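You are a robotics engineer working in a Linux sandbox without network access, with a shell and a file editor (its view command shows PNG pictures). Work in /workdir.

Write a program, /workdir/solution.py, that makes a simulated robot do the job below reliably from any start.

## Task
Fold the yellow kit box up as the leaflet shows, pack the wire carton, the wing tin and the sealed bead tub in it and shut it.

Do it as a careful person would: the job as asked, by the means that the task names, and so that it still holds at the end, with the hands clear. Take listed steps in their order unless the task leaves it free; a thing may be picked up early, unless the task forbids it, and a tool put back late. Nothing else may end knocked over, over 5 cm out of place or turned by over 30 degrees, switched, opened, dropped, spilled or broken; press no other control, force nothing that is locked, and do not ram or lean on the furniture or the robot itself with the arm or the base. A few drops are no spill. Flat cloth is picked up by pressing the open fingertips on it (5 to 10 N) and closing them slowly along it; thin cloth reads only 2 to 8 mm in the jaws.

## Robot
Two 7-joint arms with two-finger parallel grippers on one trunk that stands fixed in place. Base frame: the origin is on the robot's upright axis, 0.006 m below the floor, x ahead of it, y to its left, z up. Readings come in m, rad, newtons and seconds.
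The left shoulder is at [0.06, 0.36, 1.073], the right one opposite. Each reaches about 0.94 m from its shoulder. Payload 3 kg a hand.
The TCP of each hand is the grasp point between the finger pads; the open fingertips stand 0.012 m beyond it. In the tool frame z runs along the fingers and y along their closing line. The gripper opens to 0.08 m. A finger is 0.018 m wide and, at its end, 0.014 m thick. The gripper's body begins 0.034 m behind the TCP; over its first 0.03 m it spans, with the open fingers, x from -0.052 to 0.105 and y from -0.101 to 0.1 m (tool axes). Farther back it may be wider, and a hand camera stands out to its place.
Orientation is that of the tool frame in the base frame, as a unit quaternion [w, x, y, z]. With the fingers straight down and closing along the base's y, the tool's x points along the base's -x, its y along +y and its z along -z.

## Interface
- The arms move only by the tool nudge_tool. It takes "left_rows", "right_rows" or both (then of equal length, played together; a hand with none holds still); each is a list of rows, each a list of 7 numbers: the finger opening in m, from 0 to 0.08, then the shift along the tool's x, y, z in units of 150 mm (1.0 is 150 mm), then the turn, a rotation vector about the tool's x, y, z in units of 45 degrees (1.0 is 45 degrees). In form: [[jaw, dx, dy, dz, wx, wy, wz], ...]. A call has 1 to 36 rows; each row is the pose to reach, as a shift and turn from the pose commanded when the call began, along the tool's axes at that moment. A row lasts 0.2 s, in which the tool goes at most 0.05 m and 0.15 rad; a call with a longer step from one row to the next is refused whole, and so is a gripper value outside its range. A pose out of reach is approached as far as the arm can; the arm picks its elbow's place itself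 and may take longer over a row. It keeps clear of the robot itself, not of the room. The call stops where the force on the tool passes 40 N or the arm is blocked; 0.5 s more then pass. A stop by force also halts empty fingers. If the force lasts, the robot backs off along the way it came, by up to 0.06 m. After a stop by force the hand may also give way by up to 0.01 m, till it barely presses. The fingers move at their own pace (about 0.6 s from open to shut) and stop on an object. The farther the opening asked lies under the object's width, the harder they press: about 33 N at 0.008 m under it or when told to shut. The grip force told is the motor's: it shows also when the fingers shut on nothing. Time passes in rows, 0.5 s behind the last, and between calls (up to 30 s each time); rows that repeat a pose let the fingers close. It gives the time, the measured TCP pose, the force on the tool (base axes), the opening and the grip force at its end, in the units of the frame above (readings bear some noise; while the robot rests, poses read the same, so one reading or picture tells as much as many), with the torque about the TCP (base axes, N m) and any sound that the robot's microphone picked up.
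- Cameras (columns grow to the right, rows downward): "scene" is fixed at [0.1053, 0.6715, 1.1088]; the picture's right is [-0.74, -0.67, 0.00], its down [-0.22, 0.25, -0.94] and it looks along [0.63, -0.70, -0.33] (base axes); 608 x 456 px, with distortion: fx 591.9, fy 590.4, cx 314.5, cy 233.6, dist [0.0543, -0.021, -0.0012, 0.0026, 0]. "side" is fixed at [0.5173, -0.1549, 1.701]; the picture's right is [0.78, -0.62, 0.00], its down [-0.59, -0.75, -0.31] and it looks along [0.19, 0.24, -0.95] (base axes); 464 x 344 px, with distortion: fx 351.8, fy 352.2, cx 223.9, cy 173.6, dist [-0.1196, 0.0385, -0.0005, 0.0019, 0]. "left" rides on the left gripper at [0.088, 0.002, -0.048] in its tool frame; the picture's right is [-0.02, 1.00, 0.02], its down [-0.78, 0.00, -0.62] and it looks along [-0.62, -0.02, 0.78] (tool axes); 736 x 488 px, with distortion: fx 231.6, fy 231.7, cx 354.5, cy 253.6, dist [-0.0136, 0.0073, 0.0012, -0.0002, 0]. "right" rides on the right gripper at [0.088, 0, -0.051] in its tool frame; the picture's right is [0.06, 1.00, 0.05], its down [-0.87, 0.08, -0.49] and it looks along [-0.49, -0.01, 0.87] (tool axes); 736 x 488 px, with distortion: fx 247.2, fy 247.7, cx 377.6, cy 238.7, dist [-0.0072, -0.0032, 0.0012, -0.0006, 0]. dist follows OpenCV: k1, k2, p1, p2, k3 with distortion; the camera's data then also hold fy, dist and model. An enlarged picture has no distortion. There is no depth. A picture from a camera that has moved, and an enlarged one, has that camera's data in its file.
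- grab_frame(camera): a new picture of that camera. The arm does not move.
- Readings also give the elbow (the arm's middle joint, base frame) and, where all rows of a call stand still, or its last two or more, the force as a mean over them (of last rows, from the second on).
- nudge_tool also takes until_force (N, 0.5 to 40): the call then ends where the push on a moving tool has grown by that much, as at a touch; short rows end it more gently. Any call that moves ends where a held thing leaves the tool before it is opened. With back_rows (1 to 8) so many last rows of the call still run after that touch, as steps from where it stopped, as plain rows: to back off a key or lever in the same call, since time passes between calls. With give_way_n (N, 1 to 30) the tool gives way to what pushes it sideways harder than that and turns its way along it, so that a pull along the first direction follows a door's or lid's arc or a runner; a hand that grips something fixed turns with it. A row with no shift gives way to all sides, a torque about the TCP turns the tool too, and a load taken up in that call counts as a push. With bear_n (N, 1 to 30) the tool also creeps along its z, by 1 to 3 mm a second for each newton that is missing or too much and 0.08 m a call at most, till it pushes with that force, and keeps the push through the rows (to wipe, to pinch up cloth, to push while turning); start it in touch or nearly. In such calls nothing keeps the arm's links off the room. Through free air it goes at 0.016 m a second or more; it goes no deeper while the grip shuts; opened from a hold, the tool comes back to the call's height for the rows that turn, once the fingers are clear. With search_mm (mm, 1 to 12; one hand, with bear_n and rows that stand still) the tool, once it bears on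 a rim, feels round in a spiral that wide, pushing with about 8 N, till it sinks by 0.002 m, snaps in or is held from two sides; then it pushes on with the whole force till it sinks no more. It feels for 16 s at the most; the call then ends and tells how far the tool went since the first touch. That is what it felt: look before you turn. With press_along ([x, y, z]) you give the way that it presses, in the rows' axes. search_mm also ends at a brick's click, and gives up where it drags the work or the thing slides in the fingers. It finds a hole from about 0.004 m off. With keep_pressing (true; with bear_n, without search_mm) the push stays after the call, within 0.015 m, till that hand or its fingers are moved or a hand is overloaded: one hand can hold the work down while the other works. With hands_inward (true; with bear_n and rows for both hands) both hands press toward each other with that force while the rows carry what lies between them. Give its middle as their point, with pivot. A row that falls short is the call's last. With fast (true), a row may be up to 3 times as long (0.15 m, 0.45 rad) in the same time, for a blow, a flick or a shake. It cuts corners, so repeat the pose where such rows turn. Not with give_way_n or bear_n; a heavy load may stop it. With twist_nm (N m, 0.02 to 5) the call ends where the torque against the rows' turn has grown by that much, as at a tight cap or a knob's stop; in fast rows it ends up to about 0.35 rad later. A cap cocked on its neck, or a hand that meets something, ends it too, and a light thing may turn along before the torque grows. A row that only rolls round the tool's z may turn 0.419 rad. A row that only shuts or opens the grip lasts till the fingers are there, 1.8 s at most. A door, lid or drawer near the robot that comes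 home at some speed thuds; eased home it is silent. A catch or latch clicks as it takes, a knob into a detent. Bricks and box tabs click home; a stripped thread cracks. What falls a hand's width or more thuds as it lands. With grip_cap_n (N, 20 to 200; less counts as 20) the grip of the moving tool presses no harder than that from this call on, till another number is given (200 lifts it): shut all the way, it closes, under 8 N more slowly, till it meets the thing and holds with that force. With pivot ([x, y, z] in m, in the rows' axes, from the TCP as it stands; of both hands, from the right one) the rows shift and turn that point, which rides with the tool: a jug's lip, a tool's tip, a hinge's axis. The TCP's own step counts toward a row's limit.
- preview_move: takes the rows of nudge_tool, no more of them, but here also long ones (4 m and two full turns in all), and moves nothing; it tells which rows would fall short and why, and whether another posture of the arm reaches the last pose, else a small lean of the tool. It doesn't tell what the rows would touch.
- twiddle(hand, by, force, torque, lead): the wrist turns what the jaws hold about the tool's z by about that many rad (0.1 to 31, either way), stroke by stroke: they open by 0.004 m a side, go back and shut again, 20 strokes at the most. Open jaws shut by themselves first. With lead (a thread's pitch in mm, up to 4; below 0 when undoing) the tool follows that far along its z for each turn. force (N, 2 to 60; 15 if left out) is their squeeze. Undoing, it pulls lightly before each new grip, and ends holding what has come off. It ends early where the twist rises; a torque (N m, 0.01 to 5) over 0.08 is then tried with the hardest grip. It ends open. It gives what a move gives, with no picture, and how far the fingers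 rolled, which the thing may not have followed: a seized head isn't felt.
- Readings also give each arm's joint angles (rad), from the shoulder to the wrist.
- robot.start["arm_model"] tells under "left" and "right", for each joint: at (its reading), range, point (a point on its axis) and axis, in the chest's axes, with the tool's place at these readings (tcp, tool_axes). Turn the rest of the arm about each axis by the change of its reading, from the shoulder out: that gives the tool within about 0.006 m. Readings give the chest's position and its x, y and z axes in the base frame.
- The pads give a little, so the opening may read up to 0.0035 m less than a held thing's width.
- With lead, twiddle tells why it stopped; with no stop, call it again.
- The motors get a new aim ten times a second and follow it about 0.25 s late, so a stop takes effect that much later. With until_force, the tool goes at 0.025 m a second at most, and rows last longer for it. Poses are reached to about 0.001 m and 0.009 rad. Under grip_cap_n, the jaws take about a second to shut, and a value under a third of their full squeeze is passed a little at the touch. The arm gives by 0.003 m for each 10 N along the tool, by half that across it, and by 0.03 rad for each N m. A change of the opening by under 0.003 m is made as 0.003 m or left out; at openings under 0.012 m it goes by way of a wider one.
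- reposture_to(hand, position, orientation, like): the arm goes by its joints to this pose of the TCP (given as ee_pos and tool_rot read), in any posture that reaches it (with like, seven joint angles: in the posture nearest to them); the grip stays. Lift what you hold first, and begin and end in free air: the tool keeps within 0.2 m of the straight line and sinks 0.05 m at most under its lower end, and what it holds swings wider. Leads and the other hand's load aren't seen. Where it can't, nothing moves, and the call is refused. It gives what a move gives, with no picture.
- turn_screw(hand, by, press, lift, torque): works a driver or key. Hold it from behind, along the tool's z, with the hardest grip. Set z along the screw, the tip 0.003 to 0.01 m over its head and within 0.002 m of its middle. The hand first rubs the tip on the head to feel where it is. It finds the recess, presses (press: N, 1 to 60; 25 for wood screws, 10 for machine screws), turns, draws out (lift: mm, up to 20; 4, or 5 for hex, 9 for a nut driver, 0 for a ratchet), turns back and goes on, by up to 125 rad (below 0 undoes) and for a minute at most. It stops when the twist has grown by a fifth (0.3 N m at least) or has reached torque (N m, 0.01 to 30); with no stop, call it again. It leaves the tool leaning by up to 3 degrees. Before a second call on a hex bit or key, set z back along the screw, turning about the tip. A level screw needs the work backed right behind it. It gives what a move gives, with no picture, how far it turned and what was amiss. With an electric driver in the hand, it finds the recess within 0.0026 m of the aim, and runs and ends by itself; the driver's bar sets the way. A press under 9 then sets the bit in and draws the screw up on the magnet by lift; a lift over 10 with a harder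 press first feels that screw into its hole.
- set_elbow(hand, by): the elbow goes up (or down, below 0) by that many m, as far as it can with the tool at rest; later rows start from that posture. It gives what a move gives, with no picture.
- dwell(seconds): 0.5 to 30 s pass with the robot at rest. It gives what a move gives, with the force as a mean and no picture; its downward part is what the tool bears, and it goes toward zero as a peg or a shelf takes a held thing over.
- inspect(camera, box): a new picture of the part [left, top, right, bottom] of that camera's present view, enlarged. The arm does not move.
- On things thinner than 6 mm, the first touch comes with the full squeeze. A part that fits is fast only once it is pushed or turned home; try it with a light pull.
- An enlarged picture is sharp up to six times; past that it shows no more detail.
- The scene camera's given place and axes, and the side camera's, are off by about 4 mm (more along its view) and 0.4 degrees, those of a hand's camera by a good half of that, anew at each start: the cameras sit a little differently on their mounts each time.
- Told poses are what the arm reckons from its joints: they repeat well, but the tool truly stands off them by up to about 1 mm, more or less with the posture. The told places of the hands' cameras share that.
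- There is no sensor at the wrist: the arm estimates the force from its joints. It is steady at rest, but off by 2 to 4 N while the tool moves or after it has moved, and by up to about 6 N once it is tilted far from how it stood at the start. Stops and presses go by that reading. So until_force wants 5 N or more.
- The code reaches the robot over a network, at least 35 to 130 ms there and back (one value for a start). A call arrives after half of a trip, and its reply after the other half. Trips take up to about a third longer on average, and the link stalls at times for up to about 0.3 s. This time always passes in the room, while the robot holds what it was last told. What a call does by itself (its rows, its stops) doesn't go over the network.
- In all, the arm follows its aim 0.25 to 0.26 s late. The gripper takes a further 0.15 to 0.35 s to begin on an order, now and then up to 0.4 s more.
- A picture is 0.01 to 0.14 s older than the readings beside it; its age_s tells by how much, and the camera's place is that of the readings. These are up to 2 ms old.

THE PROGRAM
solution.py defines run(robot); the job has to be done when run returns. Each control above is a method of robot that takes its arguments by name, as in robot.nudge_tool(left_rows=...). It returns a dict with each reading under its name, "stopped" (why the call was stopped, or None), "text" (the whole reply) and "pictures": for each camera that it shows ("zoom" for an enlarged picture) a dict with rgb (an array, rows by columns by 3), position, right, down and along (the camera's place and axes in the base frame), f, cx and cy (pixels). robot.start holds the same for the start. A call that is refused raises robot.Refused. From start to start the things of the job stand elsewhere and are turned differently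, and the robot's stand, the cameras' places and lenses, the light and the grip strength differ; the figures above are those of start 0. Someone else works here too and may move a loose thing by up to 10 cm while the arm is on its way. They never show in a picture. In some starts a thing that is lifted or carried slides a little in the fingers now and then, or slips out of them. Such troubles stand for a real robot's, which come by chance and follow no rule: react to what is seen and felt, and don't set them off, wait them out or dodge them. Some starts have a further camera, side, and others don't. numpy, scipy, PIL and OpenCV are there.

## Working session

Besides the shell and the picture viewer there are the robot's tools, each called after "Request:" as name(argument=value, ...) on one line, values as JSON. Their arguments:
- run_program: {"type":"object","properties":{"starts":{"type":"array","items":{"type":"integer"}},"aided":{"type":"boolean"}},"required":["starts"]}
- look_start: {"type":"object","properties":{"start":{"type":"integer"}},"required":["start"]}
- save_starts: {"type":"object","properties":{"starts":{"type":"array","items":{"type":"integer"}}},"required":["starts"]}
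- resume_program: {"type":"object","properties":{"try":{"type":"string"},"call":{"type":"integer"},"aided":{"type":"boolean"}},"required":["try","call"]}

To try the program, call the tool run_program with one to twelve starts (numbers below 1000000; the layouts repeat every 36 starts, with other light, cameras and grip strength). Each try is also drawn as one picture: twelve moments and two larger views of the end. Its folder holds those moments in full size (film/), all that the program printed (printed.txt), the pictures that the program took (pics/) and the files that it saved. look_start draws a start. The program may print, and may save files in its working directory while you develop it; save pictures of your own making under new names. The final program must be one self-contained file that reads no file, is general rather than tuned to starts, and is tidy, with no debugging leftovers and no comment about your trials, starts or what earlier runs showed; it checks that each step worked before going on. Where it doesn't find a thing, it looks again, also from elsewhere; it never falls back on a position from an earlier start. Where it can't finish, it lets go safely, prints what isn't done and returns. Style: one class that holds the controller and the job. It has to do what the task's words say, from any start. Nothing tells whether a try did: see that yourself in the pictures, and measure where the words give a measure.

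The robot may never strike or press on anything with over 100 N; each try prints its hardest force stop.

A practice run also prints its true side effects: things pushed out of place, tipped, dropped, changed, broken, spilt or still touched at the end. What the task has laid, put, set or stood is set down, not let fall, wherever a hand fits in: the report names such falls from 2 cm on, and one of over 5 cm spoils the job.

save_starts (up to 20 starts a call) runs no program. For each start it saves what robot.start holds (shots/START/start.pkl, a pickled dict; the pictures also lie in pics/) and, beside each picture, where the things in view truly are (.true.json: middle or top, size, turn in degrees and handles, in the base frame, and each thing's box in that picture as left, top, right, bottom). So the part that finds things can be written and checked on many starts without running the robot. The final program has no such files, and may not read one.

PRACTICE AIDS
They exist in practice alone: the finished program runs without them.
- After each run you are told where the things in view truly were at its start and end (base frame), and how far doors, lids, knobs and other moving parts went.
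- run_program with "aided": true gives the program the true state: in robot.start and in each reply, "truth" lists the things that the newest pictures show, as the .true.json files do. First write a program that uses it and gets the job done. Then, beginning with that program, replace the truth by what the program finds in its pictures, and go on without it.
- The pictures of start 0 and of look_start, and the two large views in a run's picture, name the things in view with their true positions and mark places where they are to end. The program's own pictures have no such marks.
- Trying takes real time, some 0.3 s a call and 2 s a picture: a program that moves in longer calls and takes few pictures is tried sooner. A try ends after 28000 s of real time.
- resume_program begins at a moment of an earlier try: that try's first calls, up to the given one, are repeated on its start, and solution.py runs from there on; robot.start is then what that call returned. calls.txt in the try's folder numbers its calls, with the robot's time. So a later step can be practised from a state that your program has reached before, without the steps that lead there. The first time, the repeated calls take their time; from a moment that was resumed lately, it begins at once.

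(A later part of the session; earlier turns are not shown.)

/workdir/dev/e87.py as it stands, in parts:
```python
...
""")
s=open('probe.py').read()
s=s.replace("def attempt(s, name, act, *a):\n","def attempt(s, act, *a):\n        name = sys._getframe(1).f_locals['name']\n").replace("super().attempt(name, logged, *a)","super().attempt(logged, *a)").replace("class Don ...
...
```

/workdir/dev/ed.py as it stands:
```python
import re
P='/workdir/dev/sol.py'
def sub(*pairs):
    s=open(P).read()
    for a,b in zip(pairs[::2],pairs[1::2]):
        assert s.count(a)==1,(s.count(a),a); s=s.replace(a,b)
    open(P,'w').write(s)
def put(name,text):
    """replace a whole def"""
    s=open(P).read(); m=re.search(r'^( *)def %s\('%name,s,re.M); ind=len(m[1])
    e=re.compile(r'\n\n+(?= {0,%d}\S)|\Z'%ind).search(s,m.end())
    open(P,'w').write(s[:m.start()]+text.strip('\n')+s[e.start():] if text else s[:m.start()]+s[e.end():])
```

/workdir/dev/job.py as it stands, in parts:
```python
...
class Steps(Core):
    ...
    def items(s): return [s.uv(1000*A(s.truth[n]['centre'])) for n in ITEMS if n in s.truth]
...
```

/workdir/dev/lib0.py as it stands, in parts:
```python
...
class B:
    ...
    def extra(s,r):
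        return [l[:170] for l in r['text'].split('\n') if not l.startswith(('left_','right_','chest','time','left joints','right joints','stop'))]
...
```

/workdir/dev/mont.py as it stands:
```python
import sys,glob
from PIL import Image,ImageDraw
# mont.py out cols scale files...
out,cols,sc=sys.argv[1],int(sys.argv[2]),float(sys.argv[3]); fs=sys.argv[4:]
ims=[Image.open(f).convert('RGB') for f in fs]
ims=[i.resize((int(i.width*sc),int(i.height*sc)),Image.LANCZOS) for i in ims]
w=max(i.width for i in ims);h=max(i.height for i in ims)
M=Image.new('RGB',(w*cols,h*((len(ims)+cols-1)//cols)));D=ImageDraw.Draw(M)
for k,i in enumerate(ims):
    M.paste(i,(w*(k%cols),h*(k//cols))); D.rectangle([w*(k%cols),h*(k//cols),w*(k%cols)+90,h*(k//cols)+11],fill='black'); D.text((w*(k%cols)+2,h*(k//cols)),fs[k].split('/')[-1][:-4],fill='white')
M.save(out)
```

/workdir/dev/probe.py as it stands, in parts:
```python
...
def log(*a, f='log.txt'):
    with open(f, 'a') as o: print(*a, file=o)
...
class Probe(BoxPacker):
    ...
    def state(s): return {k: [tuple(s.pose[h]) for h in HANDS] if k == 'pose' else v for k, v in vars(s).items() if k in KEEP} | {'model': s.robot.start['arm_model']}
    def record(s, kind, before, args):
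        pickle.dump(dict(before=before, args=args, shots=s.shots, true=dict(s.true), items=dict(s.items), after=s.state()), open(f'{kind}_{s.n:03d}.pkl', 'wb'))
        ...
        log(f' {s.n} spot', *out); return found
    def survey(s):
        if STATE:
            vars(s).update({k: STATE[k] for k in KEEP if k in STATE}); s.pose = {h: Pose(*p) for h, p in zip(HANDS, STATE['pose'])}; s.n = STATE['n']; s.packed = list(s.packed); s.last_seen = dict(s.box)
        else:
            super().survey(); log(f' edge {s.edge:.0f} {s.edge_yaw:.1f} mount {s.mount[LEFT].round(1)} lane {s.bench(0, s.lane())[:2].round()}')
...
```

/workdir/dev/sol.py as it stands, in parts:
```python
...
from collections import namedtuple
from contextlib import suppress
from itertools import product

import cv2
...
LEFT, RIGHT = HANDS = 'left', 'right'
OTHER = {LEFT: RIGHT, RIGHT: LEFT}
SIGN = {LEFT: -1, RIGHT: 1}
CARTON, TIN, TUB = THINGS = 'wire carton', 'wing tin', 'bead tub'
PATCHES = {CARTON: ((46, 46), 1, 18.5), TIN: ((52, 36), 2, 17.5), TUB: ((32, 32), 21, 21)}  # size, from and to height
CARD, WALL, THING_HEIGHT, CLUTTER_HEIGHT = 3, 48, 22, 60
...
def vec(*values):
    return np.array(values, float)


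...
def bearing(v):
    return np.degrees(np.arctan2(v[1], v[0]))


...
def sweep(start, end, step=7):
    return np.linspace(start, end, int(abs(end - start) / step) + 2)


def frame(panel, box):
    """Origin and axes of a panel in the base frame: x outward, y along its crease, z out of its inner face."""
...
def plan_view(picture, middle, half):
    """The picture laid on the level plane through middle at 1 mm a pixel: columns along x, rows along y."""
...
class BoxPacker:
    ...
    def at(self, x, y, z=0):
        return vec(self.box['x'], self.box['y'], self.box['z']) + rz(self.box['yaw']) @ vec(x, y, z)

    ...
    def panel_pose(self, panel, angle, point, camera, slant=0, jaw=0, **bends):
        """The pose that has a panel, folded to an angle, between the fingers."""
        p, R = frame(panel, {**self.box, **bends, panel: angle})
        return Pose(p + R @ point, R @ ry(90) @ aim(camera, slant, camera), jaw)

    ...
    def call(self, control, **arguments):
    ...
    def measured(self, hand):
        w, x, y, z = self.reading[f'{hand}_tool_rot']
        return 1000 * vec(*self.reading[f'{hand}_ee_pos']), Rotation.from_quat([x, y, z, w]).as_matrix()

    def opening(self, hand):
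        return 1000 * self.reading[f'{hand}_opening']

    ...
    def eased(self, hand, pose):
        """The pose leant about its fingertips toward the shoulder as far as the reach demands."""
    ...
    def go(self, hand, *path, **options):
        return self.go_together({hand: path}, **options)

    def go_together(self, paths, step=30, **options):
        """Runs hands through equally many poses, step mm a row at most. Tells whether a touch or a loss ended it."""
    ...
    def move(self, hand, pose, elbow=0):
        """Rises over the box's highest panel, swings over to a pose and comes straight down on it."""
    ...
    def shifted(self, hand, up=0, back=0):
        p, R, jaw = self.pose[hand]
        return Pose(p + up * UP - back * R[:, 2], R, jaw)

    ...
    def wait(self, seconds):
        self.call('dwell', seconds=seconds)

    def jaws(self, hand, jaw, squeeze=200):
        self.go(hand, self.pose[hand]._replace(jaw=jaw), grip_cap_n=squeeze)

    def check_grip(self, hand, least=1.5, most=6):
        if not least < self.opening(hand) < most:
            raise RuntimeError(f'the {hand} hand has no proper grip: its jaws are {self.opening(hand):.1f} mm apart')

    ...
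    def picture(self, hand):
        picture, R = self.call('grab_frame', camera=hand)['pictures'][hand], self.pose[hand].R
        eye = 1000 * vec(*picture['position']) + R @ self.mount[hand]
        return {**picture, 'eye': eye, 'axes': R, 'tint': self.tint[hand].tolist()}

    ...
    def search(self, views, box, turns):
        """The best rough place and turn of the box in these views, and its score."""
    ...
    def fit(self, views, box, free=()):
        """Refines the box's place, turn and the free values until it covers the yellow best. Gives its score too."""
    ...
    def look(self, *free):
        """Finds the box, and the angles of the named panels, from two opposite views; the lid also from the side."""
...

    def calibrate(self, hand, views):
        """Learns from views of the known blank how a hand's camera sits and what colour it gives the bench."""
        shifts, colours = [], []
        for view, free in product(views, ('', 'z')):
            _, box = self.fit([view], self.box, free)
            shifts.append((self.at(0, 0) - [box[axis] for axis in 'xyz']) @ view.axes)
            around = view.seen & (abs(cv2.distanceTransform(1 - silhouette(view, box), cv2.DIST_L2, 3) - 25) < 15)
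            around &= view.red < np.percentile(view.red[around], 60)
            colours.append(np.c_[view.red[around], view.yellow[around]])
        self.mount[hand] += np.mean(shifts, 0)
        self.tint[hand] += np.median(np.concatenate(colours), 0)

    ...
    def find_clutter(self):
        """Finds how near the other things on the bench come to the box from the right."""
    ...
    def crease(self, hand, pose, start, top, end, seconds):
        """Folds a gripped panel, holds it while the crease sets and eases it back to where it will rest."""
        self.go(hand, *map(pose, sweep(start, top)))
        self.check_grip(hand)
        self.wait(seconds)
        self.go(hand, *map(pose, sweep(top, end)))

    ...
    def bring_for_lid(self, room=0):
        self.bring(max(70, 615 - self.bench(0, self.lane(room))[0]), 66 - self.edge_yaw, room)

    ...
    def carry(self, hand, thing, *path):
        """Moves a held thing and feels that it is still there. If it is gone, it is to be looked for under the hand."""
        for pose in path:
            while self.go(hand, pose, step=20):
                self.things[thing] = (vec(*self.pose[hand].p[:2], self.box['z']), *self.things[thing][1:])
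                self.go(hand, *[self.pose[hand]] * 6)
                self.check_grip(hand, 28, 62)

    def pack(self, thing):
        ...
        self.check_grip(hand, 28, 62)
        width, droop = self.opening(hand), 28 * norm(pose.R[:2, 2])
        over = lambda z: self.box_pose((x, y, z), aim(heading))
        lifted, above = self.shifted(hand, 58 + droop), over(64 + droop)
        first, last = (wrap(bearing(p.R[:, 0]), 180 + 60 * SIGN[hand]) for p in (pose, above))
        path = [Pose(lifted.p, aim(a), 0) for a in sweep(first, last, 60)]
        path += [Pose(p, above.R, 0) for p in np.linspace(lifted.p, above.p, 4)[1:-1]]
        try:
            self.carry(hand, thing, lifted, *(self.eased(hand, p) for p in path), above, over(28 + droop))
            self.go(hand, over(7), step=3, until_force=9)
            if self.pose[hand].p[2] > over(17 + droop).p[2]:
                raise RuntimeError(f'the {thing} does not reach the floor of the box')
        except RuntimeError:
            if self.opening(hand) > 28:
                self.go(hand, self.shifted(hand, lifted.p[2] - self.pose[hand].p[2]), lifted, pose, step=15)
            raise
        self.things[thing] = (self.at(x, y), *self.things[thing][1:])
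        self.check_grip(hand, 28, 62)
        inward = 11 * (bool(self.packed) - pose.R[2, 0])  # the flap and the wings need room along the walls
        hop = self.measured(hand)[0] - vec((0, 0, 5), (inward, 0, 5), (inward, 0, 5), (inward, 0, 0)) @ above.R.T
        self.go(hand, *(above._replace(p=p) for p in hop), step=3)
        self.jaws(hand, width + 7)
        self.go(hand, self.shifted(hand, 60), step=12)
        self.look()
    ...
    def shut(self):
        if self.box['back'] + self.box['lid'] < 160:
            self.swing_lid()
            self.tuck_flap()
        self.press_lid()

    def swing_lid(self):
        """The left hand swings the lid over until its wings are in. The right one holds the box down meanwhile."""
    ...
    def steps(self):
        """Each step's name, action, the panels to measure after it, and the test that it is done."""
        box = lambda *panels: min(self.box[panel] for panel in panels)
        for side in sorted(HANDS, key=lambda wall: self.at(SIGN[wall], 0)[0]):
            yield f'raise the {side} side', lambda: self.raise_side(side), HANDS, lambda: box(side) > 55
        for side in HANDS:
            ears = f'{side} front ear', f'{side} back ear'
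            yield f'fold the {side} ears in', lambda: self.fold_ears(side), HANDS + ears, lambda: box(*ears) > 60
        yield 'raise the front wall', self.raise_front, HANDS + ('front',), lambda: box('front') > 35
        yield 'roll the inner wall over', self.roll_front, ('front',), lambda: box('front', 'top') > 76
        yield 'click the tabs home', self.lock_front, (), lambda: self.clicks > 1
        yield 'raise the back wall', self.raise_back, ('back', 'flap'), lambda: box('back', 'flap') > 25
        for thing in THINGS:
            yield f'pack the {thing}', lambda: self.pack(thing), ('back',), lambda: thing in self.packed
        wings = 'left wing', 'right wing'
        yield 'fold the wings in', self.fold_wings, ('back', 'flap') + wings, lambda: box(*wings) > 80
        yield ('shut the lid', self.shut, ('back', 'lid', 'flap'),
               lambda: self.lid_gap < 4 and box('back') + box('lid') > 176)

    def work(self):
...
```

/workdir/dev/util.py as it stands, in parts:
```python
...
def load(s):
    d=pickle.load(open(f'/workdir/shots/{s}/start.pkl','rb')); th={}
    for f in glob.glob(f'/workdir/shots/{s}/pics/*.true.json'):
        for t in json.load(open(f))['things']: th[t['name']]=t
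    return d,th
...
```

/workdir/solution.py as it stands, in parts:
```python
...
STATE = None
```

```bash
cd /workdir && sed -n '/pack the wing tin/,/fold the wings/p' runs/088_start29/log.txt | cut -c1-150; cd dev; cat > t40.py <<'EOF'
import pickle,numpy as np,sys
from sol import *
d=pickle.load(open('/workdir/runs/088_start29/spot_428.pkl','rb'))
m=d['after']['model']['left']; pts=1000*(vec(*m['point'],m['tcp'])+(0,0,1.073))
def fk(q):
    p,R=pts[-1],vec(*m['tool_axes']).T
    T=Rotation.from_rotvec(vec(*m['axis'])*(vec(*q)-m['at'])[:,None]).as_matrix()
    for t,c in zip(T[::-1],pts[-2::-1]): p,R=c+t@(p-c),t@R
    return p.round(),round(bearing(R[:,0])),R[:,2].round(2),R[2].round(2)
print(m['range'])
for q in ([0.44, 1.25, -0.01, 0.94, -0.47, 0.71, -1.98],[0.29, 1.14, 0.2, 0.94, -0.22, 0.89, -2.26],[0.22, 1.16, 0.33, 0.93, -0.36, 0.9, -3.03],[-0.07, 0.66, 0.35, 1.81, -0.32, 0.72, -3.11]): print(fk(q))
print({k:round(v) for k,v in d['after']['box'].items() if k in('x','y','z','yaw')}, d['after']['things'], d['items']['wing tin'])
EOF
python3 t40.py
```

```text
== 363 t=766 pack the wing tin
 367 spot tin [0.5 2.3] 0 [3. 4.] tub [-0.1  2.1] 18 [1. 1.]
 377 spot
 382 spot tin [0.6 2. ] 0 [3. 4.] tub [0.5 1.8] 18 [1. 1.]
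 391 spot
 ! 393 pack:924 hover l F1 o0.0 e5 stopped in row 10 (left hand): the force on the tool changed by as much as was asked; the commanded pose now l
 400 spot tin [1.  1.7] 0 [3. 4.] tub [0.6 1.5] 18 [1. 1.]
 409 spot
 ! 411 pack:924 hover l F2 o0.0 e5 stopped in row 10 (left hand): the force on the tool changed by as much as was asked; the commanded pose now l
 418 spot tin [0.9 2. ] -0 [3. 4.] tub [-0.   1.7] 18 [1. 1.]
 428 spot tin [-1.2 -0.1] -1 [3. 4.]
 ! 438 pack:937 go l F4 o33.4 g18 e41 stopped in row 3 (left hand): the force on the tool changed by as much as was asked; the commanded pose now li
 SETBACK 439 ['pack:939'] the wing tin does not reach the floor of the box
 451 look 659,257,52 err -0.9 1.6 0.0 ba=34/35
 467 look 653,196,66 err -1.5 1.7 0.0
 471 spot carton [0.8 8.4] 1 [-0.  1.] tin [0.3 2.2] -0 [3. 4.] tub [0.4 2. ] 18 [1. 1.]
 481 spot tin [-1.7  0.6] 1 [3. 4.]
 ! 491 pack:937 go l F3 o47.6 g17 e11 stopped in row 11 (left hand): the force on the tool changed by as much as was asked; the commanded pose now l
 501 look 654,195,66 err -1.5 0.7 -0.2
 507 look 654,195,66 err -1.5 0.7 -0.2 ba=34/34
== 507 t=1009 pack the bead tub
 523 look 653,95,66 err -1.9 -0.1 -0.4
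 527 spot tub [0.9 1.9] 18 [1. 1.]
 535 spot tub [-1.9 -2.1] -14 [1. 2.]
 ! 537 pack:924 hover r F4 o0.0 e10 stopped in row 8 (right hand): the force on the tool changed by as much as was asked; the commanded pose now l
 543 spot tub [1.9 2.9] 18 [1. 1.]
 551 spot tub [3.  4.2] 45 [1. 1.]
 ! 552 pack:925 go r F3 o58.0 e2 stopped in row 2 (right hand): the force on the tool changed by as much as was asked; the commanded pose now l
 ! 561 pack:937 go r F3 o39.6 g18 e8 stopped in row 10 (right hand): the force on the tool changed by as much as was asked; the commanded pose now 
 572 look 653,95,66 err -1.9 -0.1 -0.4
 578 look 653,95,66 err -1.9 -0.1 -0.4 ba=34/34
== 578 t=1134 fold the wings in
[[-2.86234, 2.86234], [-1.72788, 1.72788], [-2.86234, 2.86234], [0.10472, 3.03687], [-2.86234, 2.86234], [-0.57596, 3.12414], [-3.64774, 2.07694]]
(array([823.,  41., 765.]), 23, array([ 0.38,  0.16, -0.91]), array([ 0.41,  0.01, -0.91]))
(array([818.,  40., 834.]), 23, array([ 0.17, -0.08, -0.98]), array([ 0.13,  0.14, -0.98]))
(array([820.,  41., 836.]), -24, array([ 0.18, -0.08, -0.98]), array([ 0.2 ,  0.  , -0.98]))
(array([690., 196., 834.]), -24, array([ 0.01, -0.  , -1.  ]), array([ 0.01,  0.  , -1.  ]))
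{'x': 652, 'y': 183, 'z': 744, 'yaw': 66} {'wire carton': (array([631.00282293, 213.04006392, 743.70012003]), 21.80141258239746, array([49.76634979, 50.50913239])), 'wing tin': (array([822.93487277,  40.01706489, 743.70012003]), 22.61986541748047, array([52., 36.])), 'bead tub': (array([858.39376559, -57.14046685, 743.70012003]), 90.0, array([42., 42.]))} {'name': 'wing tin', 'centre': [0.822, 0.038, 0.753], 'size': [0.048, 0.033, 0.018], 'yaw': -157.0, 'tilt': 0, 'foot_top_z': [0.744, 0.762]}
```

```bash
cd /workdir && dev/F 088_start29 363 452 | awk '/ (x|y|ya|to|in|ba)=/ || / F([6-9]|[1-9][0-9]) /' | cut -c1-150; cd dev; python3 - <<'EOF'
import pickle,glob
for f in sorted(glob.glob('/workdir/runs/088_start29/[sl][po]o[tk]_*.pkl'),key=lambda f:f[-7:]):
    n=int(f[-7:-4])
    if 240<n<470:
        t=pickle.load(open(f,'rb'))['true']; print(n,[round(t[k]) for k in('x','y','yaw','top','inner')],end='; ')
EOF
ls /workdir/runs/088_start29/pics/*.png | sed 's/.*\///' | sed -n 46,70p | tr '\n' ' '
```

```text
394 pack:924 hover l F3 o0.0 e4  x=658 y=256 ya=52
437 pack:936 carry l F16 o33.1 g18 e9  ba=36 to=90 in=89
242 [627, 185, -40, 75, 104]; 261 [627, 184, -41, 81, 98]; 277 [631, 180, 27, 81, 98]; 305 [630, 180, 27, 81, 98]; 321 [653, 181, 66, 81, 98]; 325 [653, 181, 66, 81, 98]; 335 [653, 181, 66, 81, 98]; 357 [653, 182, 66, 81, 98]; 363 [653, 182, 66, 81, 98]; 367 [653, 182, 66, 81, 98]; 377 [653, 182, 66, 81, 98]; 382 [653, 182, 66, 81, 98]; 391 [653, 182, 66, 81, 98]; 400 [658, 256, 52, 81, 98]; 409 [658, 256, 52, 81, 98]; 418 [658, 256, 52, 81, 98]; 428 [658, 256, 52, 81, 98]; 451 [660, 255, 52, 92, 88]; 467 [654, 194, 66, 92, 88]; 409_left.png 413_right.png 417_right.png 423_left.png 429_right.png 433_right.png 438_left.png 447_right.png 451_right.png 457_left.png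 466_right.png 470_right.png 476_left.png 497_left.png 500_left.png 513_left.png 517_left.png 521_right.png 525_right.png 531_left.png 549_left.png 552_left.png 555_left.png 558_left.png 571_left.png 
```

```bash
cd /workdir; ls runs/088_start26/state_* | sed 's/.*state_//' | sort -n | tr '\n' ' '; grep "==" runs/088_start26/log.txt | tail -3; cat > dev/extra.py <<'EOF'

def fold_wings(self):
    del Probe.fold_wings
    def pose(hand, a, r=28, jaw=0, n=0):
        return self.panel_pose(f'{OTHER[hand]} wing', a, (r, -78 * SIGN[hand], n), -90 * SIGN[hand], 0, jaw, back=54, lid=0)
    def both(r, jaw, n=0, step=12):
        self.go_together({hand: [pose(hand, 0, r, jaw, n)] for hand in HANDS}, step); snap()
    def snap():
        self.call('grab_frame', camera=RIGHT); T = self.true
        if all(k in T for k in ('x', 'back', 'lid', 'left wing', 'right wing')):
            out = []
            for h in HANDS:
                p, R = frame(f'{OTHER[h]} wing', {**self.box, **{k: T[k] for k in ('x', 'y', 'yaw', 'back', 'lid')}, f'{OTHER[h]} wing': 0}); out += [h, ((self.measured(h)[0] - p) @ R).round(), round(self.opening(h)), (vec(*self.reading[h + '_contact_force']) @ R).round()]
            log('  snap', self.n, {k: round(T[k]) for k in ('x', 'y', 'yaw', 'tilt', 'back', 'lid', 'left wing', 'right wing')}, *out)
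    p, R = self.measured(RIGHT); q = pose(RIGHT, 0, 40, 40, -1)
    self.box['yaw'] += bearing((R @ q.R.T)[:, 0]); d = p - pose(RIGHT, 0, 40, 40, -1).p; self.box['x'] += d[0]; self.box['y'] += d[1]
    self.pose = {LEFT: pose(LEFT, 0, -29, 15, 6), RIGHT: pose(RIGHT, 0, 40, 40, -1)}
    hand = RIGHT; self.call('grab_frame', camera=LEFT); snap()
    self.go(hand, pose(hand, 0, 2, 40, -1), step=6); snap()
    self.go(hand, pose(hand, 0, 2, 30, 4)); snap()
    self.go(hand, pose(hand, 0, 0, 30, 8), pose(hand, 0, -4, 30, 11), pose(hand, 0, -16, 30, 11), step=6); snap()
    for r, jaw, n in ((-16, 22, 8), (-20, 15, 5), (-29, 15, 6)):
        self.go(hand, pose(hand, 0, r, jaw, n), step=4); snap()
    self.wait(22); snap(); self.call('grab_frame', camera=LEFT)
    both(-17, 15, 6, 4)
    both(-17, 28, 11)
    both(-17, 70, 12)
    both(50, 70, 12)
    self.box.update({'left wing': 97, 'right wing': 97})
Probe.fold_wings = fold_wings
EOF
dev/B state=088_start26:514 stop=shut extra
```

```text
29.pkl 85.pkl 120.pkl 153.pkl 191.pkl 218.pkl 264.pkl 283.pkl 327.pkl 383.pkl 422.pkl 493.pkl 562.pkl == 422 t=865 pack the bead tub
== 493 t=981 fold the wings in
== 562 t=1128 shut the lid
```

Request:
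resume_program(try="087_start26", call=549, aided=true)

```text
start 26: the program ran to its end; ended at 1142 s after 37 calls; force stops 0; side effects: none; picture: runs/089_start26/film.png
truly, at the start (base frame, m): yellow kit box middle [0.731, 0.209, 0.748], turned 3.0 degrees; wire carton middle [0.688, -0.078, 0.755], turned 152.0 degrees; yellow kit box inside top [0.731, 0.211, 0.749], turned 3.0 degrees; wing tin middle [0.587, -0.03, 0.755], turned 94.0 degrees; sealed bead tub middle [0.844, -0.078, 0.755], turned -48.0 degrees; round punch middle [0.654, -0.151, 0.775], turned -93.0 degrees; guide plate middle [0.647, -0.336, 0.753], turned -91.0 degrees; round punch middle [0.61, -0.149, 0.775], turned -93.0 degrees; round punch middle [0.698, -0.154, 0.775], turned -93.0 degrees; cutter die middle [0.736, -0.324, 0.772], turned -92.0 degrees; round punch middle [0.743, -0.156, 0.775], turned -93.0 degrees; punch stand middle [0.72, -0.155, 0.754], turned -93.0 degrees; round punch middle [0.787, -0.158, 0.775], turned -93.0 degrees; can strip middle [0.823, -0.328, 0.759], turned -87.0 degrees; round punch middle [0.831, -0.16, 0.775], turned -93.0 degrees; strip rest middle [0.823, -0.328, 0.752], turned -87.0 degrees
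truly, at the end (base frame, m): yellow kit box middle [0.635, 0.049, 0.748], turned 66.0 degrees; wire carton middle [0.616, 0.081, 0.758], turned -115.0 degrees; yellow kit box inside top [0.634, 0.05, 0.749], turned 66.0 degrees; wing tin middle [0.671, 0.052, 0.758], turned 65.0 degrees; sealed bead tub middle [0.63, 0.02, 0.758], turned -70.0 degrees; yellow kit box lid flap middle [0.448, 0.133, 0.885], turned to 45.5 degrees (shut 90.0, open 0.0); yellow kit box left lid wing middle [0.473, 0.045, 0.837], turned to 94.5 degrees (shut 90.0, open 0.0); yellow kit box lid middle [0.494, 0.113, 0.822], turned to 0.5 degrees (shut 90.0, open 0.0); yellow kit box right lid wing middle [0.531, 0.173, 0.836], turned to 96.1 degrees (shut 90.0, open 0.0); yellow kit box left back ear middle [0.553, 0.03, 0.77], turned to 92.0 degrees (shut 90.0, open 0.0); yellow kit box wall top middle [0.698, 0.021, 0.793], turned to 81.0 degrees (shut 90.0, open 0.0); yellow kit box left side middle [0.604, -0.021, 0.77], turned to 89.8 degrees (shut 90.0, open 0.0); yellow kit box right back ear middle [0.596, 0.124, 0.771], turned to 94.7 degrees (shut 90.0, open 0.0); yellow kit box back wall middle [0.554, 0.086, 0.763], turned to 41.5 degrees (shut 90.0, open 0.0); yellow kit box inner wall middle [0.694, 0.023, 0.771], turned to 98.0 degrees (shut 90.0, open 0.0); yellow kit box right side middle [0.667, 0.119, 0.77], turned to 88.7 degrees (shut 90.0, open 0.0)
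truly, parts that move: yellow kit box left side turns from 90 (shut) to 0 (open) degrees: -0 at the start, -0 to 119.6 on the way, 89.8 at the end; yellow kit box left back ear turns from 90 (shut) to 0 (open) degrees: 0 at the start, 0 to 155.4 on the way, 92 at the end; yellow kit box left front ear turns from 90 (shut) to 0 (open) degrees: -0 at the start, -0 to 146.1 on the way, 89.6 at the end; yellow kit box back wall turns from 90 (shut) to 0 (open) degrees: -0 at the start, -1.3 to 52.5 on the way, 41.5 at the end; yellow kit box right side turns from 90 (shut) to 0 (open) degrees: -0 at the start, -0 to 134.4 on the way, 88.7 at the end; yellow kit box right back ear turns from 90 (shut) to 0 (open) degrees: 0 at the start, 0 to 159.7 on the way, 94.7 at the end; yellow kit box front wall turns from 90 (shut) to 0 (open) degrees: -0 at the start, -0.1 to 91.2 on the way, 89.4 at the end; yellow kit box lid turns from 90 (shut) to 0 (open) degrees: 0 at the start, -2.6 to 10.5 on the way, 0.5 at the end
```

```bash
cd /workdir && cut -c1-230 runs/089_start26/log.txt | sed "s/'//g; s/stopped in//; s/; the commanded.*//"; python3 - <<'EOF'
s=open('/workdir/dev/extra.py').read()
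a=s.index("    p, R = self.measured(RIGHT); q"); b=s.index("    both(-17, 15, 6, 4)")
s=s[:a]+"""    p, R = self.measured(RIGHT); q = pose(RIGHT, 0, -29, 15, 6)
    self.box['yaw'] += bearing((R @ q.R.T)[:, 0]); d = p - pose(RIGHT, 0, -29, 15, 6).p; self.box['x'] += d[0]; self.box['y'] += d[1]
    self.pose = {h: pose(h, 0, -29, 15, 6) for h in HANDS}
    self.call('grab_frame', camera=LEFT); self.call('grab_frame', camera='scene'); snap()
"""+s[b:]
open('/workdir/dev/extra2.py','w').write(s)
EOF
cp dev/extra.py dev/extra1.py; cp dev/extra2.py dev/extra.py; dev/B state=088_start26:514 stop=shut extra
```

```text
== 514 t=1084 fold the wings in
  snap 516 {x: 620, y: 30, yaw: 66, tilt: 0, back: 52, lid: 2, left wing: 57, right wing: 160} left [-28.  78.   6.] 15 [-3. -3. -2.] right [ 41. -78.  -0.] 40 [ 7. -1.  3.]
  snap 518 {x: 622, y: 28, yaw: 63, tilt: 1, back: 49, lid: 4, left wing: 104, right wing: 161} left [-33.  80.   6.] 15 [ 0. -3. -4.] right [ 11. -78.   5.] 40 [10. -2.  4.]
  snap 520 {x: 621, y: 29, yaw: 63, tilt: 1, back: 49, lid: 4, left wing: 102, right wing: 161} left [-34.  80.   6.] 15 [-0. -3. -4.] right [ 11. -77.  10.] 30 [ 9. -2.  5.]
  snap 522 {x: 626, y: 36, yaw: 66, tilt: 1, back: 51, lid: 3, left wing: 127, right wing: 162} left [-34.  80.   6.] 15 [ 2. -1. -3.] right [ -5. -80.  10.] 30 [10.  0.  3.]
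  snap 524 {x: 624, y: 35, yaw: 65, tilt: 0, back: 51, lid: 3, left wing: 133, right wing: 160} left [-35.  79.   6.] 15 [ 1. -0. -3.] right [ -5. -79.  10.] 22 [ 9. -1.  5.]
 ! 525 fold_wings:1179 go r F6 o14.0 e3  row 2 (left hand): the held thing left the tool
  snap 527 {x: 626, y: 38, yaw: 66, tilt: 0, back: 51, lid: 3, left wing: 150, right wing: 161} left [-34.  79.   6.] 15 [ 1. -0. -2.] right [ -8. -79.   5.] 14 [ 8. -0.  3.]
  snap 529 {x: 628, y: 40, yaw: 66, tilt: 0, back: 51, lid: 3, left wing: 157, right wing: 161} left [-34.  79.   5.] 15 [ 2. -1. -2.] right [-12. -79.   6.] 14 [11.  0.  2.]
  snap 531 {x: 628, y: 40, yaw: 66, tilt: 0, back: 51, lid: 3, left wing: 158, right wing: 161} left [-35.  79.   5.] 15 [ 2. -0. -2.] right [-13. -79.   5.] 13 [10.  0.  2.]
  snap 534 {x: 630, y: 47, yaw: 67, tilt: 0, back: 51, lid: 3, left wing: 140, right wing: 161} left [-31.  79.   6.] 15 [-4. -0. -1.] right [  0. -81.   6.] 14 [3. 1. 1.]
  snap 536 {x: 634, y: 49, yaw: 67, tilt: 0, back: 50, lid: 2, left wing: 108, right wing: 104} left [-33.  80.  12.] 28 [-1. -2. -3.] right [  5. -82.  11.] 28 [ 7. -1.  1.]
  snap 538 {x: 634, y: 48, yaw: 67, tilt: 0, back: 42, lid: 0, left wing: 94, right wing: 96} left [-33.  77.  31.] 70 [-3. -0. -2.] right [  4. -79.  30.] 70 [ 5. -1.  2.]
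  snap 540 {x: 635, y: 49, yaw: 66, tilt: 0, back: 42, lid: 0, left wing: 94, right wing: 96} left [31. 78. 32.] 69 [-2. -1. -3.] right [ 75. -78.  34.] 70 [6. 0. 2.]
 549 look 637,49,66 err 2.2 -0.4 -0.1 ba=40/42 fl=45/46 lw=94/94 rw=92/96
END 549 t=1140
  x=635 y=49 z=746 ya=66 rw=96 lw=94 fl=46 rbe=95 ba=42 lbe=92 ri=89 le=90 to=81 rfe=90 lfe=90 in=98
```

Request:
resume_program(try="087_start26", call=560, aided=true)

```text
start 26: the program ran to its end; ended at 1146 s after 22 calls; force stops 0; side effects: none; picture: runs/090_start26/film.png
truly, at the start (base frame, m): yellow kit box middle [0.731, 0.209, 0.748], turned 3.0 degrees; wire carton middle [0.688, -0.078, 0.755], turned 152.0 degrees; yellow kit box inside top [0.731, 0.211, 0.749], turned 3.0 degrees; wing tin middle [0.587, -0.03, 0.755], turned 94.0 degrees; sealed bead tub middle [0.844, -0.078, 0.755], turned -48.0 degrees; round punch middle [0.654, -0.151, 0.775], turned -93.0 degrees; guide plate middle [0.647, -0.336, 0.753], turned -91.0 degrees; round punch middle [0.61, -0.149, 0.775], turned -93.0 degrees; round punch middle [0.698, -0.154, 0.775], turned -93.0 degrees; cutter die middle [0.736, -0.324, 0.772], turned -92.0 degrees; round punch middle [0.743, -0.156, 0.775], turned -93.0 degrees; punch stand middle [0.72, -0.155, 0.754], turned -93.0 degrees; round punch middle [0.787, -0.158, 0.775], turned -93.0 degrees; can strip middle [0.823, -0.328, 0.759], turned -87.0 degrees; round punch middle [0.831, -0.16, 0.775], turned -93.0 degrees; strip rest middle [0.823, -0.328, 0.752], turned -87.0 degrees
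truly, at the end (base frame, m): yellow kit box middle [0.639, 0.054, 0.748], turned 67.0 degrees; wire carton middle [0.618, 0.085, 0.758], turned -114.0 degrees; yellow kit box inside top [0.637, 0.055, 0.749], turned 67.0 degrees; wing tin middle [0.673, 0.054, 0.758], turned 66.0 degrees; sealed bead tub middle [0.633, 0.021, 0.758], turned -68.0 degrees; yellow kit box lid flap middle [0.45, 0.135, 0.885], turned to 45.5 degrees (shut 90.0, open 0.0); yellow kit box left lid wing middle [0.476, 0.044, 0.837], turned to 87.3 degrees (shut 90.0, open 0.0); yellow kit box lid middle [0.496, 0.115, 0.822], turned to 0.5 degrees (shut 90.0, open 0.0); yellow kit box right lid wing middle [0.532, 0.176, 0.836], turned to 96.1 degrees (shut 90.0, open 0.0); yellow kit box left back ear middle [0.557, 0.034, 0.77], turned to 91.9 degrees (shut 90.0, open 0.0); yellow kit box wall top middle [0.702, 0.028, 0.793], turned to 81.0 degrees (shut 90.0, open 0.0); yellow kit box left side middle [0.609, -0.016, 0.77], turned to 89.8 degrees (shut 90.0, open 0.0); yellow kit box back wall middle [0.557, 0.089, 0.763], turned to 41.5 degrees (shut 90.0, open 0.0); yellow kit box right back ear middle [0.598, 0.128, 0.771], turned to 94.7 degrees (shut 90.0, open 0.0); yellow kit box inner wall middle [0.698, 0.029, 0.771], turned to 98.0 degrees (shut 90.0, open 0.0); yellow kit box right side middle [0.669, 0.125, 0.77], turned to 88.7 degrees (shut 90.0, open 0.0)
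truly, parts that move: yellow kit box right lid wing turns from 90 (shut) to 0 (open) degrees: 160.5 at the start, 96.1 to 161.8 on the way, 96.1 at the end; yellow kit box left lid wing turns from 90 (shut) to 0 (open) degrees: 57.2 at the start, 57.2 to 154.8 on the way, 87.3 at the end; yellow kit box lid turns from 90 (shut) to 0 (open) degrees: 2.1 at the start, 0.5 to 4.1 on the way, 0.5 at the end; yellow kit box lid flap turns from 90 (shut) to 0 (open) degrees: 45.6 at the start, 45.5 to 45.6 on the way, 45.5 at the end; yellow kit box right back ear turns from 90 (shut) to 0 (open) degrees: 94.7 at the start, 94.7 to 94.7 on the way, 94.7 at the end; yellow kit box back wall turns from 90 (shut) to 0 (open) degrees: 52 at the start, 41.5 to 52 on the way, 41.5 at the end; yellow kit box left back ear turns from 90 (shut) to 0 (open) degrees: 92 at the start, 91.9 to 92 on the way, 91.9 at the end; yellow kit box right side turns from 90 (shut) to 0 (open) degrees: 88.7 at the start, 88.7 to 88.7 on the way, 88.7 at the end
```

```bash
cd /workdir && cut -c1-230 runs/090_start26/log.txt | sed "s/'//g; s/stopped in//; s/; the commanded.*//"; ls runs/090_start26/pics/*.png | sed 's/.*\///' | tr '\n' ' '; ls runs/089_start26/pics/*.png | sed 's/.*\///' | tr '\n' ' '; f=($(ls runs/090_start26/pics/*.png)); g=($(ls runs/089_start26/pics/*right.png)); python3 dev/mont.py /tmp/a.png 2 .85 $(ls runs/090_start26/pics/*right.png | sed -n 2p) $(ls runs/090_start26/pics/*left.png | sed -n 2p) ${g[8]} $(ls runs/090_start26/pics/*scene.png | sed -n 2p)
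```

```text
== 514 t=1120 fold the wings in
  snap 517 {x: 628, y: 40, yaw: 66, tilt: 0, back: 51, lid: 3, left wing: 155, right wing: 161} left [-33.  80.   6.] 15 [ 0. -0. -2.] right [-16. -79.   6.] 16 [ 7. -0.  3.]
  snap 519 {x: 631, y: 49, yaw: 66, tilt: 0, back: 51, lid: 3, left wing: 124, right wing: 160} left [-33.  79.   6.] 15 [-4. -2. -1.] right [  4. -80.   6.] 16 [4. 0. 3.]
  snap 521 {x: 638, y: 54, yaw: 68, tilt: 0, back: 51, lid: 2, left wing: 107, right wing: 125} left [-34.  81.  10.] 28 [-2. -2. -1.] right [  7. -83.   7.] 28 [ 5. -0.  2.]
  snap 523 {x: 638, y: 53, yaw: 68, tilt: 0, back: 42, lid: 1, left wing: 87, right wing: 96} left [-33.  77.  31.] 70 [-2. -0. -3.] right [  6. -81.  28.] 69 [5. 1. 4.]
  snap 525 {x: 639, y: 54, yaw: 67, tilt: 0, back: 42, lid: 0, left wing: 87, right wing: 96} left [30. 77. 33.] 70 [-2.  1. -3.] right [ 77. -81.  30.] 69 [ 4. -1.  2.]
 534 look 639,54,67 err 0.3 -0.4 -0.2 ba=40/42 fl=48/46 lw=87/87 rw=94/96
END 534 t=1144
  x=639 y=54 z=746 ya=67 lw=87 rw=96 fl=46 ba=42 lbe=92 rbe=95 le=90 ri=89 to=81 in=98
618_left.png 619_scene.png 620_right.png 622_right.png 624_right.png 626_right.png 628_right.png 634_left.png 637_left.png 638_scene.png 639_side.png 605_left.png 606_right.png 608_right.png 610_right.png 612_right.png 614_right.png 617_right.png 619_right.png 621_right.png 622_left.png 624_right.png 626_right.png 628_right.png 630_right.png 636_left.png 640_left.png 641_scene.png 642_side.png 
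```

View /tmp/a.png

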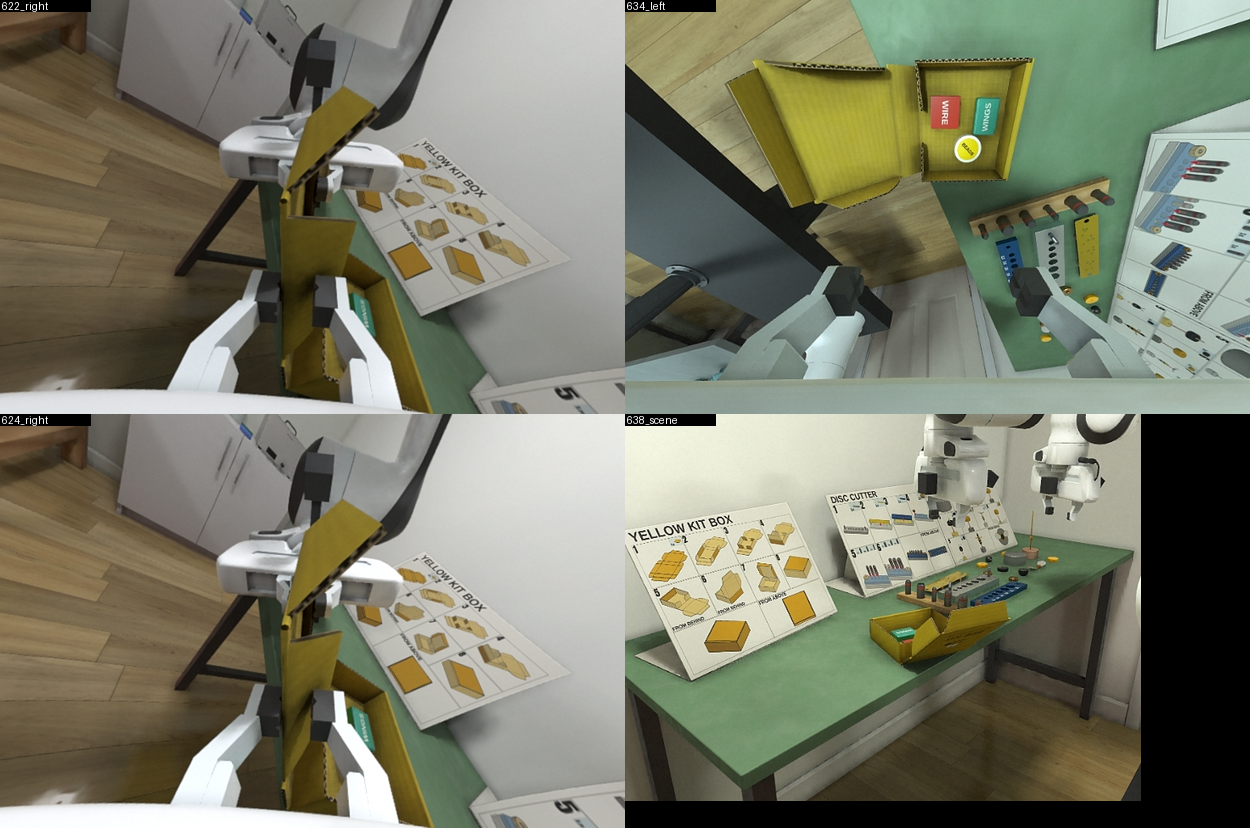

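```bash
cd /workdir; grep -B0 "SETBACK.*carry" runs/0[678]*/log.txt | cut -d: -f1 | uniq -c | sed 's/runs.//; s/.log.txt//' | tr -s ' \n' ' '; echo; ls -d runs/0[678]*/ | while read d; do grep -l "pack the" $d/log.txt 2>/dev/null; done | wc -l; python3 - <<'EOF'
import glob,re,pickle
for f in sorted(glob.glob('/workdir/runs/0[678]*/log.txt')):
    s=open(f).read(); d=f[:-8]
    for m in re.finditer(r"SETBACK (\d+) \[[^\]]*carry",s):
        n=int(m[1]); fs=sorted(glob.glob(d+'/spot_*.pkl')); a=[x for x in fs if int(x[-7:-4])<n]; b=[x for x in fs if int(x[-7:-4])>n]
        if not a or not b: continue
        A,B=(pickle.load(open(x,'rb'))['items'] for x in (a[-1],b[0]))
        print(d[14:],n,[(k[-6:],B[k]['tilt'],B[k]['centre'][2]) for k in A if k[-3:] in('ton','tin','tub') and (A[k]['centre']!=B[k]['centre'] or A[k]['yaw']!=B[k]['yaw'])])
EOF
```

```text
 1 066_start11 1 -- 1 080_start151 1 -- 1 086_start262 
71
066_start11 339 [('ng tin', 0, 0.754)]
080_start151 452 [('carton', 0, 0.74), ('ng tin', 0, 0.742), ('ad tub', 0, 0.744)]
086_start262 441 [('ad tub', 0, 0.745)]
```

```bash
cd /workdir/dev && cat > e91.py <<'EOF'
from ed import *
put('fold_wings','''
    def fold_wings(self):
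        """Folds each wing nearly flat on the lid, so that it rests just past square and finds its way into the box."""
        self.find_clutter()
        self.bring_for_lid(150)
        pose = partial(self.wing_pose, back=54)
        for hand in HANDS:
            self.move(hand, pose(hand, 75, 76, -12), .5 * (hand == RIGHT))
        for jaw, n in ((76, -12), (0, 0)):
            self.go_together({hand: [pose(hand, 28, jaw, n)] for hand in HANDS}, step=12)
        for hand in HANDS:
            self.check_grip(hand)
        for hand in HANDS:
            self.crease(hand, partial(pose, hand, 28, 0, 0), 0, 102, 58, 4)
            self.jaws(hand, 40)
            self.go(hand, *(pose(hand, 65, 40, 0, a) for a in sweep(58, 0, 15)), pose(hand, 40, 40, -1))
            self.pinch_wing(hand, pose)
        self.jaws(RIGHT, 12)  # the lid has slid to the left, so this hand has its wing nearer the crease
        self.set_wings(HANDS, pose)

    def refold_wing(self):
        """Pinches the wing again that rests farther out. The other hand backs the lid at its far edge."""
        backer = min(HANDS, key=lambda side: self.box[f'{side} wing'])
        self.bring_for_lid(150)
        pose = partial(self.wing_pose, back=self.box['back'] + 3)
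        for hand in HANDS:
            self.move(hand, pose(hand, 60, 40 * (hand != backer), -1), .5 * (hand == RIGHT))
        self.go(backer, pose(backer, 40, 0, -10), pose(backer, 14, 0, -10), step=8)
        self.pinch_wing(OTHER[backer], pose)
        self.jaws(OTHER[backer], 12)
        self.set_wings([OTHER[backer]], pose)
        self.go(backer, pose(backer, 50, 0, -10))

    def wing_pose(self, hand, r, jaw, n, angle=0, **bends):
        """The pose at the wing on a hand's side, r out from the crease and n over the inner face."""
        g = SIGN[hand]
        return self.panel_pose(f'{OTHER[hand]} wing', angle, (r, -78 * g, n), -90 * g, 0, jaw, **bends)

    def pinch_wing(self, hand, pose):
        """The upper finger pushes a raised wing over while the lower one slips under the lid."""
        self.go(hand, pose(hand, 2, 40, -1), step=6)
        self.go(hand, pose(hand, 2, 30, 4))
        self.go(hand, pose(hand, 0, 30, 8), pose(hand, -4, 30, 11), pose(hand, -16, 30, 11), step=6)
        for stage in ((-16, 22, 8), (-20, 15, 5), (-29, 15, 6)):
            self.go(hand, pose(hand, *stage), step=4)

    def set_wings(self, hands, pose):
        """Holds pinched wings while their creases set, then lets them rise gently."""
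        self.wait(22)
        for *stage, step in ((-17, 15, 6, 4), (-17, 28, 11, 12), (-17, 70, 12, 12), (50, 70, 12, 12)):
            self.go_together({hand: [pose(hand, *stage)] for hand in hands}, step)
        self.box.update({f'{OTHER[hand]} wing': 97 for hand in hands})
''')
sub("from contextlib import suppress\n","from contextlib import suppress\nfrom functools import partial\n",
"CARTON, TIN, TUB = THINGS","WINGS = 'left wing', 'right wing'\nCARTON, TIN, TUB = THINGS",
"""        wings = 'left wing', 'right wing'
        yield 'fold the wings in', self.fold_wings, ('back', 'flap') + wings, lambda: box(*wings) > 80
        yield ('shut the lid', self.shut, ('back', 'lid', 'flap'),
               lambda: self.lid_gap < 4 and box('back') + box('lid') > 176)
""","""        yield 'fold the wings in', self.fold_wings, ('back', 'flap') + WINGS, lambda: box(*WINGS) > 45
        yield 'crease the wings past square', self.refold_wing, ('back', 'flap') + WINGS, lambda: box(*WINGS) > 90
        yield ('shut the lid', self.shut, ('back', 'lid', 'flap') + WINGS,
               lambda: self.lid_gap < 4 and box('back') + box('lid') > 176 and box(*WINGS) > 45)
""",
"""        if self.box['back'] + self.box['lid'] < 160:
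            self.swing_lid()
""","""        if self.box['back'] + self.box['lid'] < 160:
            if self.box['lid'] > 15 and min(self.box[wing] for wing in WINGS) < 94:  # it may have caught on a side wall
                self.refold_wing()
                self.look('back', 'lid')
            self.swing_lid()
""",
"""            self.carry(hand, thing, lifted, *(self.eased(hand, p) for p in path), above, over(28 + droop))
""","""            self.carry(hand, thing, lifted, *(self.eased(hand, p) for p in path), above)
            self.check_box(hand)
            self.carry(hand, thing, over(28 + droop))
""",
"""                self.go(hand, self.shifted(hand, lifted.p[2] - self.pose[hand].p[2]), lifted, pose, step=15)
""","""                self.carry(hand, thing, self.shifted(hand, lifted.p[2] - self.pose[hand].p[2]), lifted)
                self.go(hand, pose._replace(jaw=0), until_force=9)
""",
"""    def calibrate(self, hand, views):""",'''    def check_box(self, hand):
        """Sees from close by that the box still stands where it stood."""
        views = [plan_view(self.picture(hand), self.at(0, 0, WALL), 200)]
        guesses = self.box, self.search(views, self.box, range(-32, 33, 4))[1]
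        _, box = max((self.fit(views, guess) for guess in guesses), key=lambda entry: entry[0])
        if norm([box[axis] - self.box[axis] for axis in ('x', 'y', 'yaw')]) > 10:
            raise RuntimeError('the box has been moved')

    def calibrate(self, hand, views):''')
s=open('probe.py').read()
s=s.replace("    def survey(s):","""    def fit(s, *a):
        r = super().fit(*a); s.fits = getattr(s, 'fits', [])[-1:] + [r]; return r
    def check_box(s, hand):
        s.shots = []
        try: super().check_box(hand)
        finally:
            s.record('near', s.state(), hand); b = max(s.fits, key=lambda e: e[0])[1]
            log(f' {s.n} near', *[f'{b[a] - s.box[a]:.1f}' for a in ('x', 'y', 'yaw')])
    def survey(s):""")
open('probe.py','w').write(s)
EOF
python3 e91.py && awk 'length>120{print FNR": "length}' sol.py; cat > extra.py <<'EOF'

STATE['name'] = 'crease the wings past square'
EOF
./B state=090_start26:534 extra; tail -3 ../runs/090_start26/calls.txt
```

```text
580 1144.0 s grab_frame
581 1145.8 s grab_frame
582 1145.9 s grab_frame
```

Request:
resume_program(try="090_start26", call=580, aided=true)

```text
start 26: the program ran to its end; ended at 1384 s after 112 calls; force stops 0; side effects: none; picture: runs/091_start26/film.png
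truly, at the start (base frame, m): yellow kit box middle [0.731, 0.209, 0.748], turned 3.0 degrees; wire carton middle [0.688, -0.078, 0.755], turned 152.0 degrees; yellow kit box inside top [0.731, 0.211, 0.749], turned 3.0 degrees; wing tin middle [0.587, -0.03, 0.755], turned 94.0 degrees; sealed bead tub middle [0.844, -0.078, 0.755], turned -48.0 degrees; round punch middle [0.654, -0.151, 0.775], turned -93.0 degrees; guide plate middle [0.647, -0.336, 0.753], turned -91.0 degrees; round punch middle [0.61, -0.149, 0.775], turned -93.0 degrees; round punch middle [0.698, -0.154, 0.775], turned -93.0 degrees; cutter die middle [0.736, -0.324, 0.772], turned -92.0 degrees; round punch middle [0.743, -0.156, 0.775], turned -93.0 degrees; punch stand middle [0.72, -0.155, 0.754], turned -93.0 degrees; round punch middle [0.787, -0.158, 0.775], turned -93.0 degrees; can strip middle [0.823, -0.328, 0.759], turned -87.0 degrees; round punch middle [0.831, -0.16, 0.775], turned -93.0 degrees; strip rest middle [0.823, -0.328, 0.752], turned -87.0 degrees
truly, at the end (base frame, m): yellow kit box inside top [0.627, 0.117, 0.749], turned 62.0 degrees; round punch middle [0.61, -0.149, 0.775], turned -93.0 degrees; yellow kit box back wall middle [0.565, 0.151, 0.77], turned to 87.2 degrees (shut 90.0, open 0.0); guide plate middle [0.647, -0.336, 0.753], turned -91.0 degrees; round punch middle [0.654, -0.151, 0.775], turned -93.0 degrees; yellow kit box right lid wing middle [0.659, 0.18, 0.775], turned to 94.9 degrees (shut 90.0, open 0.0); yellow kit box right side middle [0.665, 0.184, 0.77], turned to 89.2 degrees (shut 90.0, open 0.0); yellow kit box lid middle [0.623, 0.12, 0.792], turned to 93.3 degrees (shut 90.0, open 0.0); round punch middle [0.698, -0.154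, 0.775], turned -93.0 degrees; cutter die middle [0.736, -0.324, 0.772], turned -92.0 degrees; round punch middle [0.743, -0.156, 0.775], turned -93.0 degrees; punch stand middle [0.72, -0.155, 0.754], turned -93.0 degrees; yellow kit box wall top middle [0.689, 0.084, 0.793], turned to 81.0 degrees (shut 90.0, open 0.0); round punch middle [0.787, -0.158, 0.775], turned -93.0 degrees; yellow kit box lid flap middle [0.682, 0.088, 0.773], turned to 86.2 degrees (shut 90.0, open 0.0); yellow kit box left side middle [0.592, 0.049, 0.77], turned to 90.9 degrees (shut 90.0, open 0.0)
truly, parts that move: yellow kit box left lid wing turns from 90 (shut) to 0 (open) degrees: 154.7 at the start, 87.3 to 169.4 on the way, 97.1 at the end; yellow kit box right lid wing turns from 90 (shut) to 0 (open) degrees: 160.7 at the start, 94.9 to 160.7 on the way, 94.9 at the end; yellow kit box lid turns from 90 (shut) to 0 (open) degrees: 3.1 at the start, 0.1 to 93.3 on the way, 93.3 at the end; yellow kit box lid flap turns from 90 (shut) to 0 (open) degrees: 45.5 at the start, 45.4 to 91.4 on the way, 86.2 at the end; yellow kit box back wall turns from 90 (shut) to 0 (open) degrees: 50.7 at the start, 39.5 to 90.7 on the way, 87.2 at the end; yellow kit box left back ear turns from 90 (shut) to 0 (open) degrees: 92 at the start, 89.4 to 92.6 on the way, 89.4 at the end; yellow kit box right back ear turns from 90 (shut) to 0 (open) degrees: 94.7 at the start, 89.2 to 94.7 on the way, 89.5 at the end; yellow kit box left side turns from 90 (shut) to 0 (open) degrees: 89.8 at the start, 89.8 to 91.5 on the way, 90.9 at the end
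```

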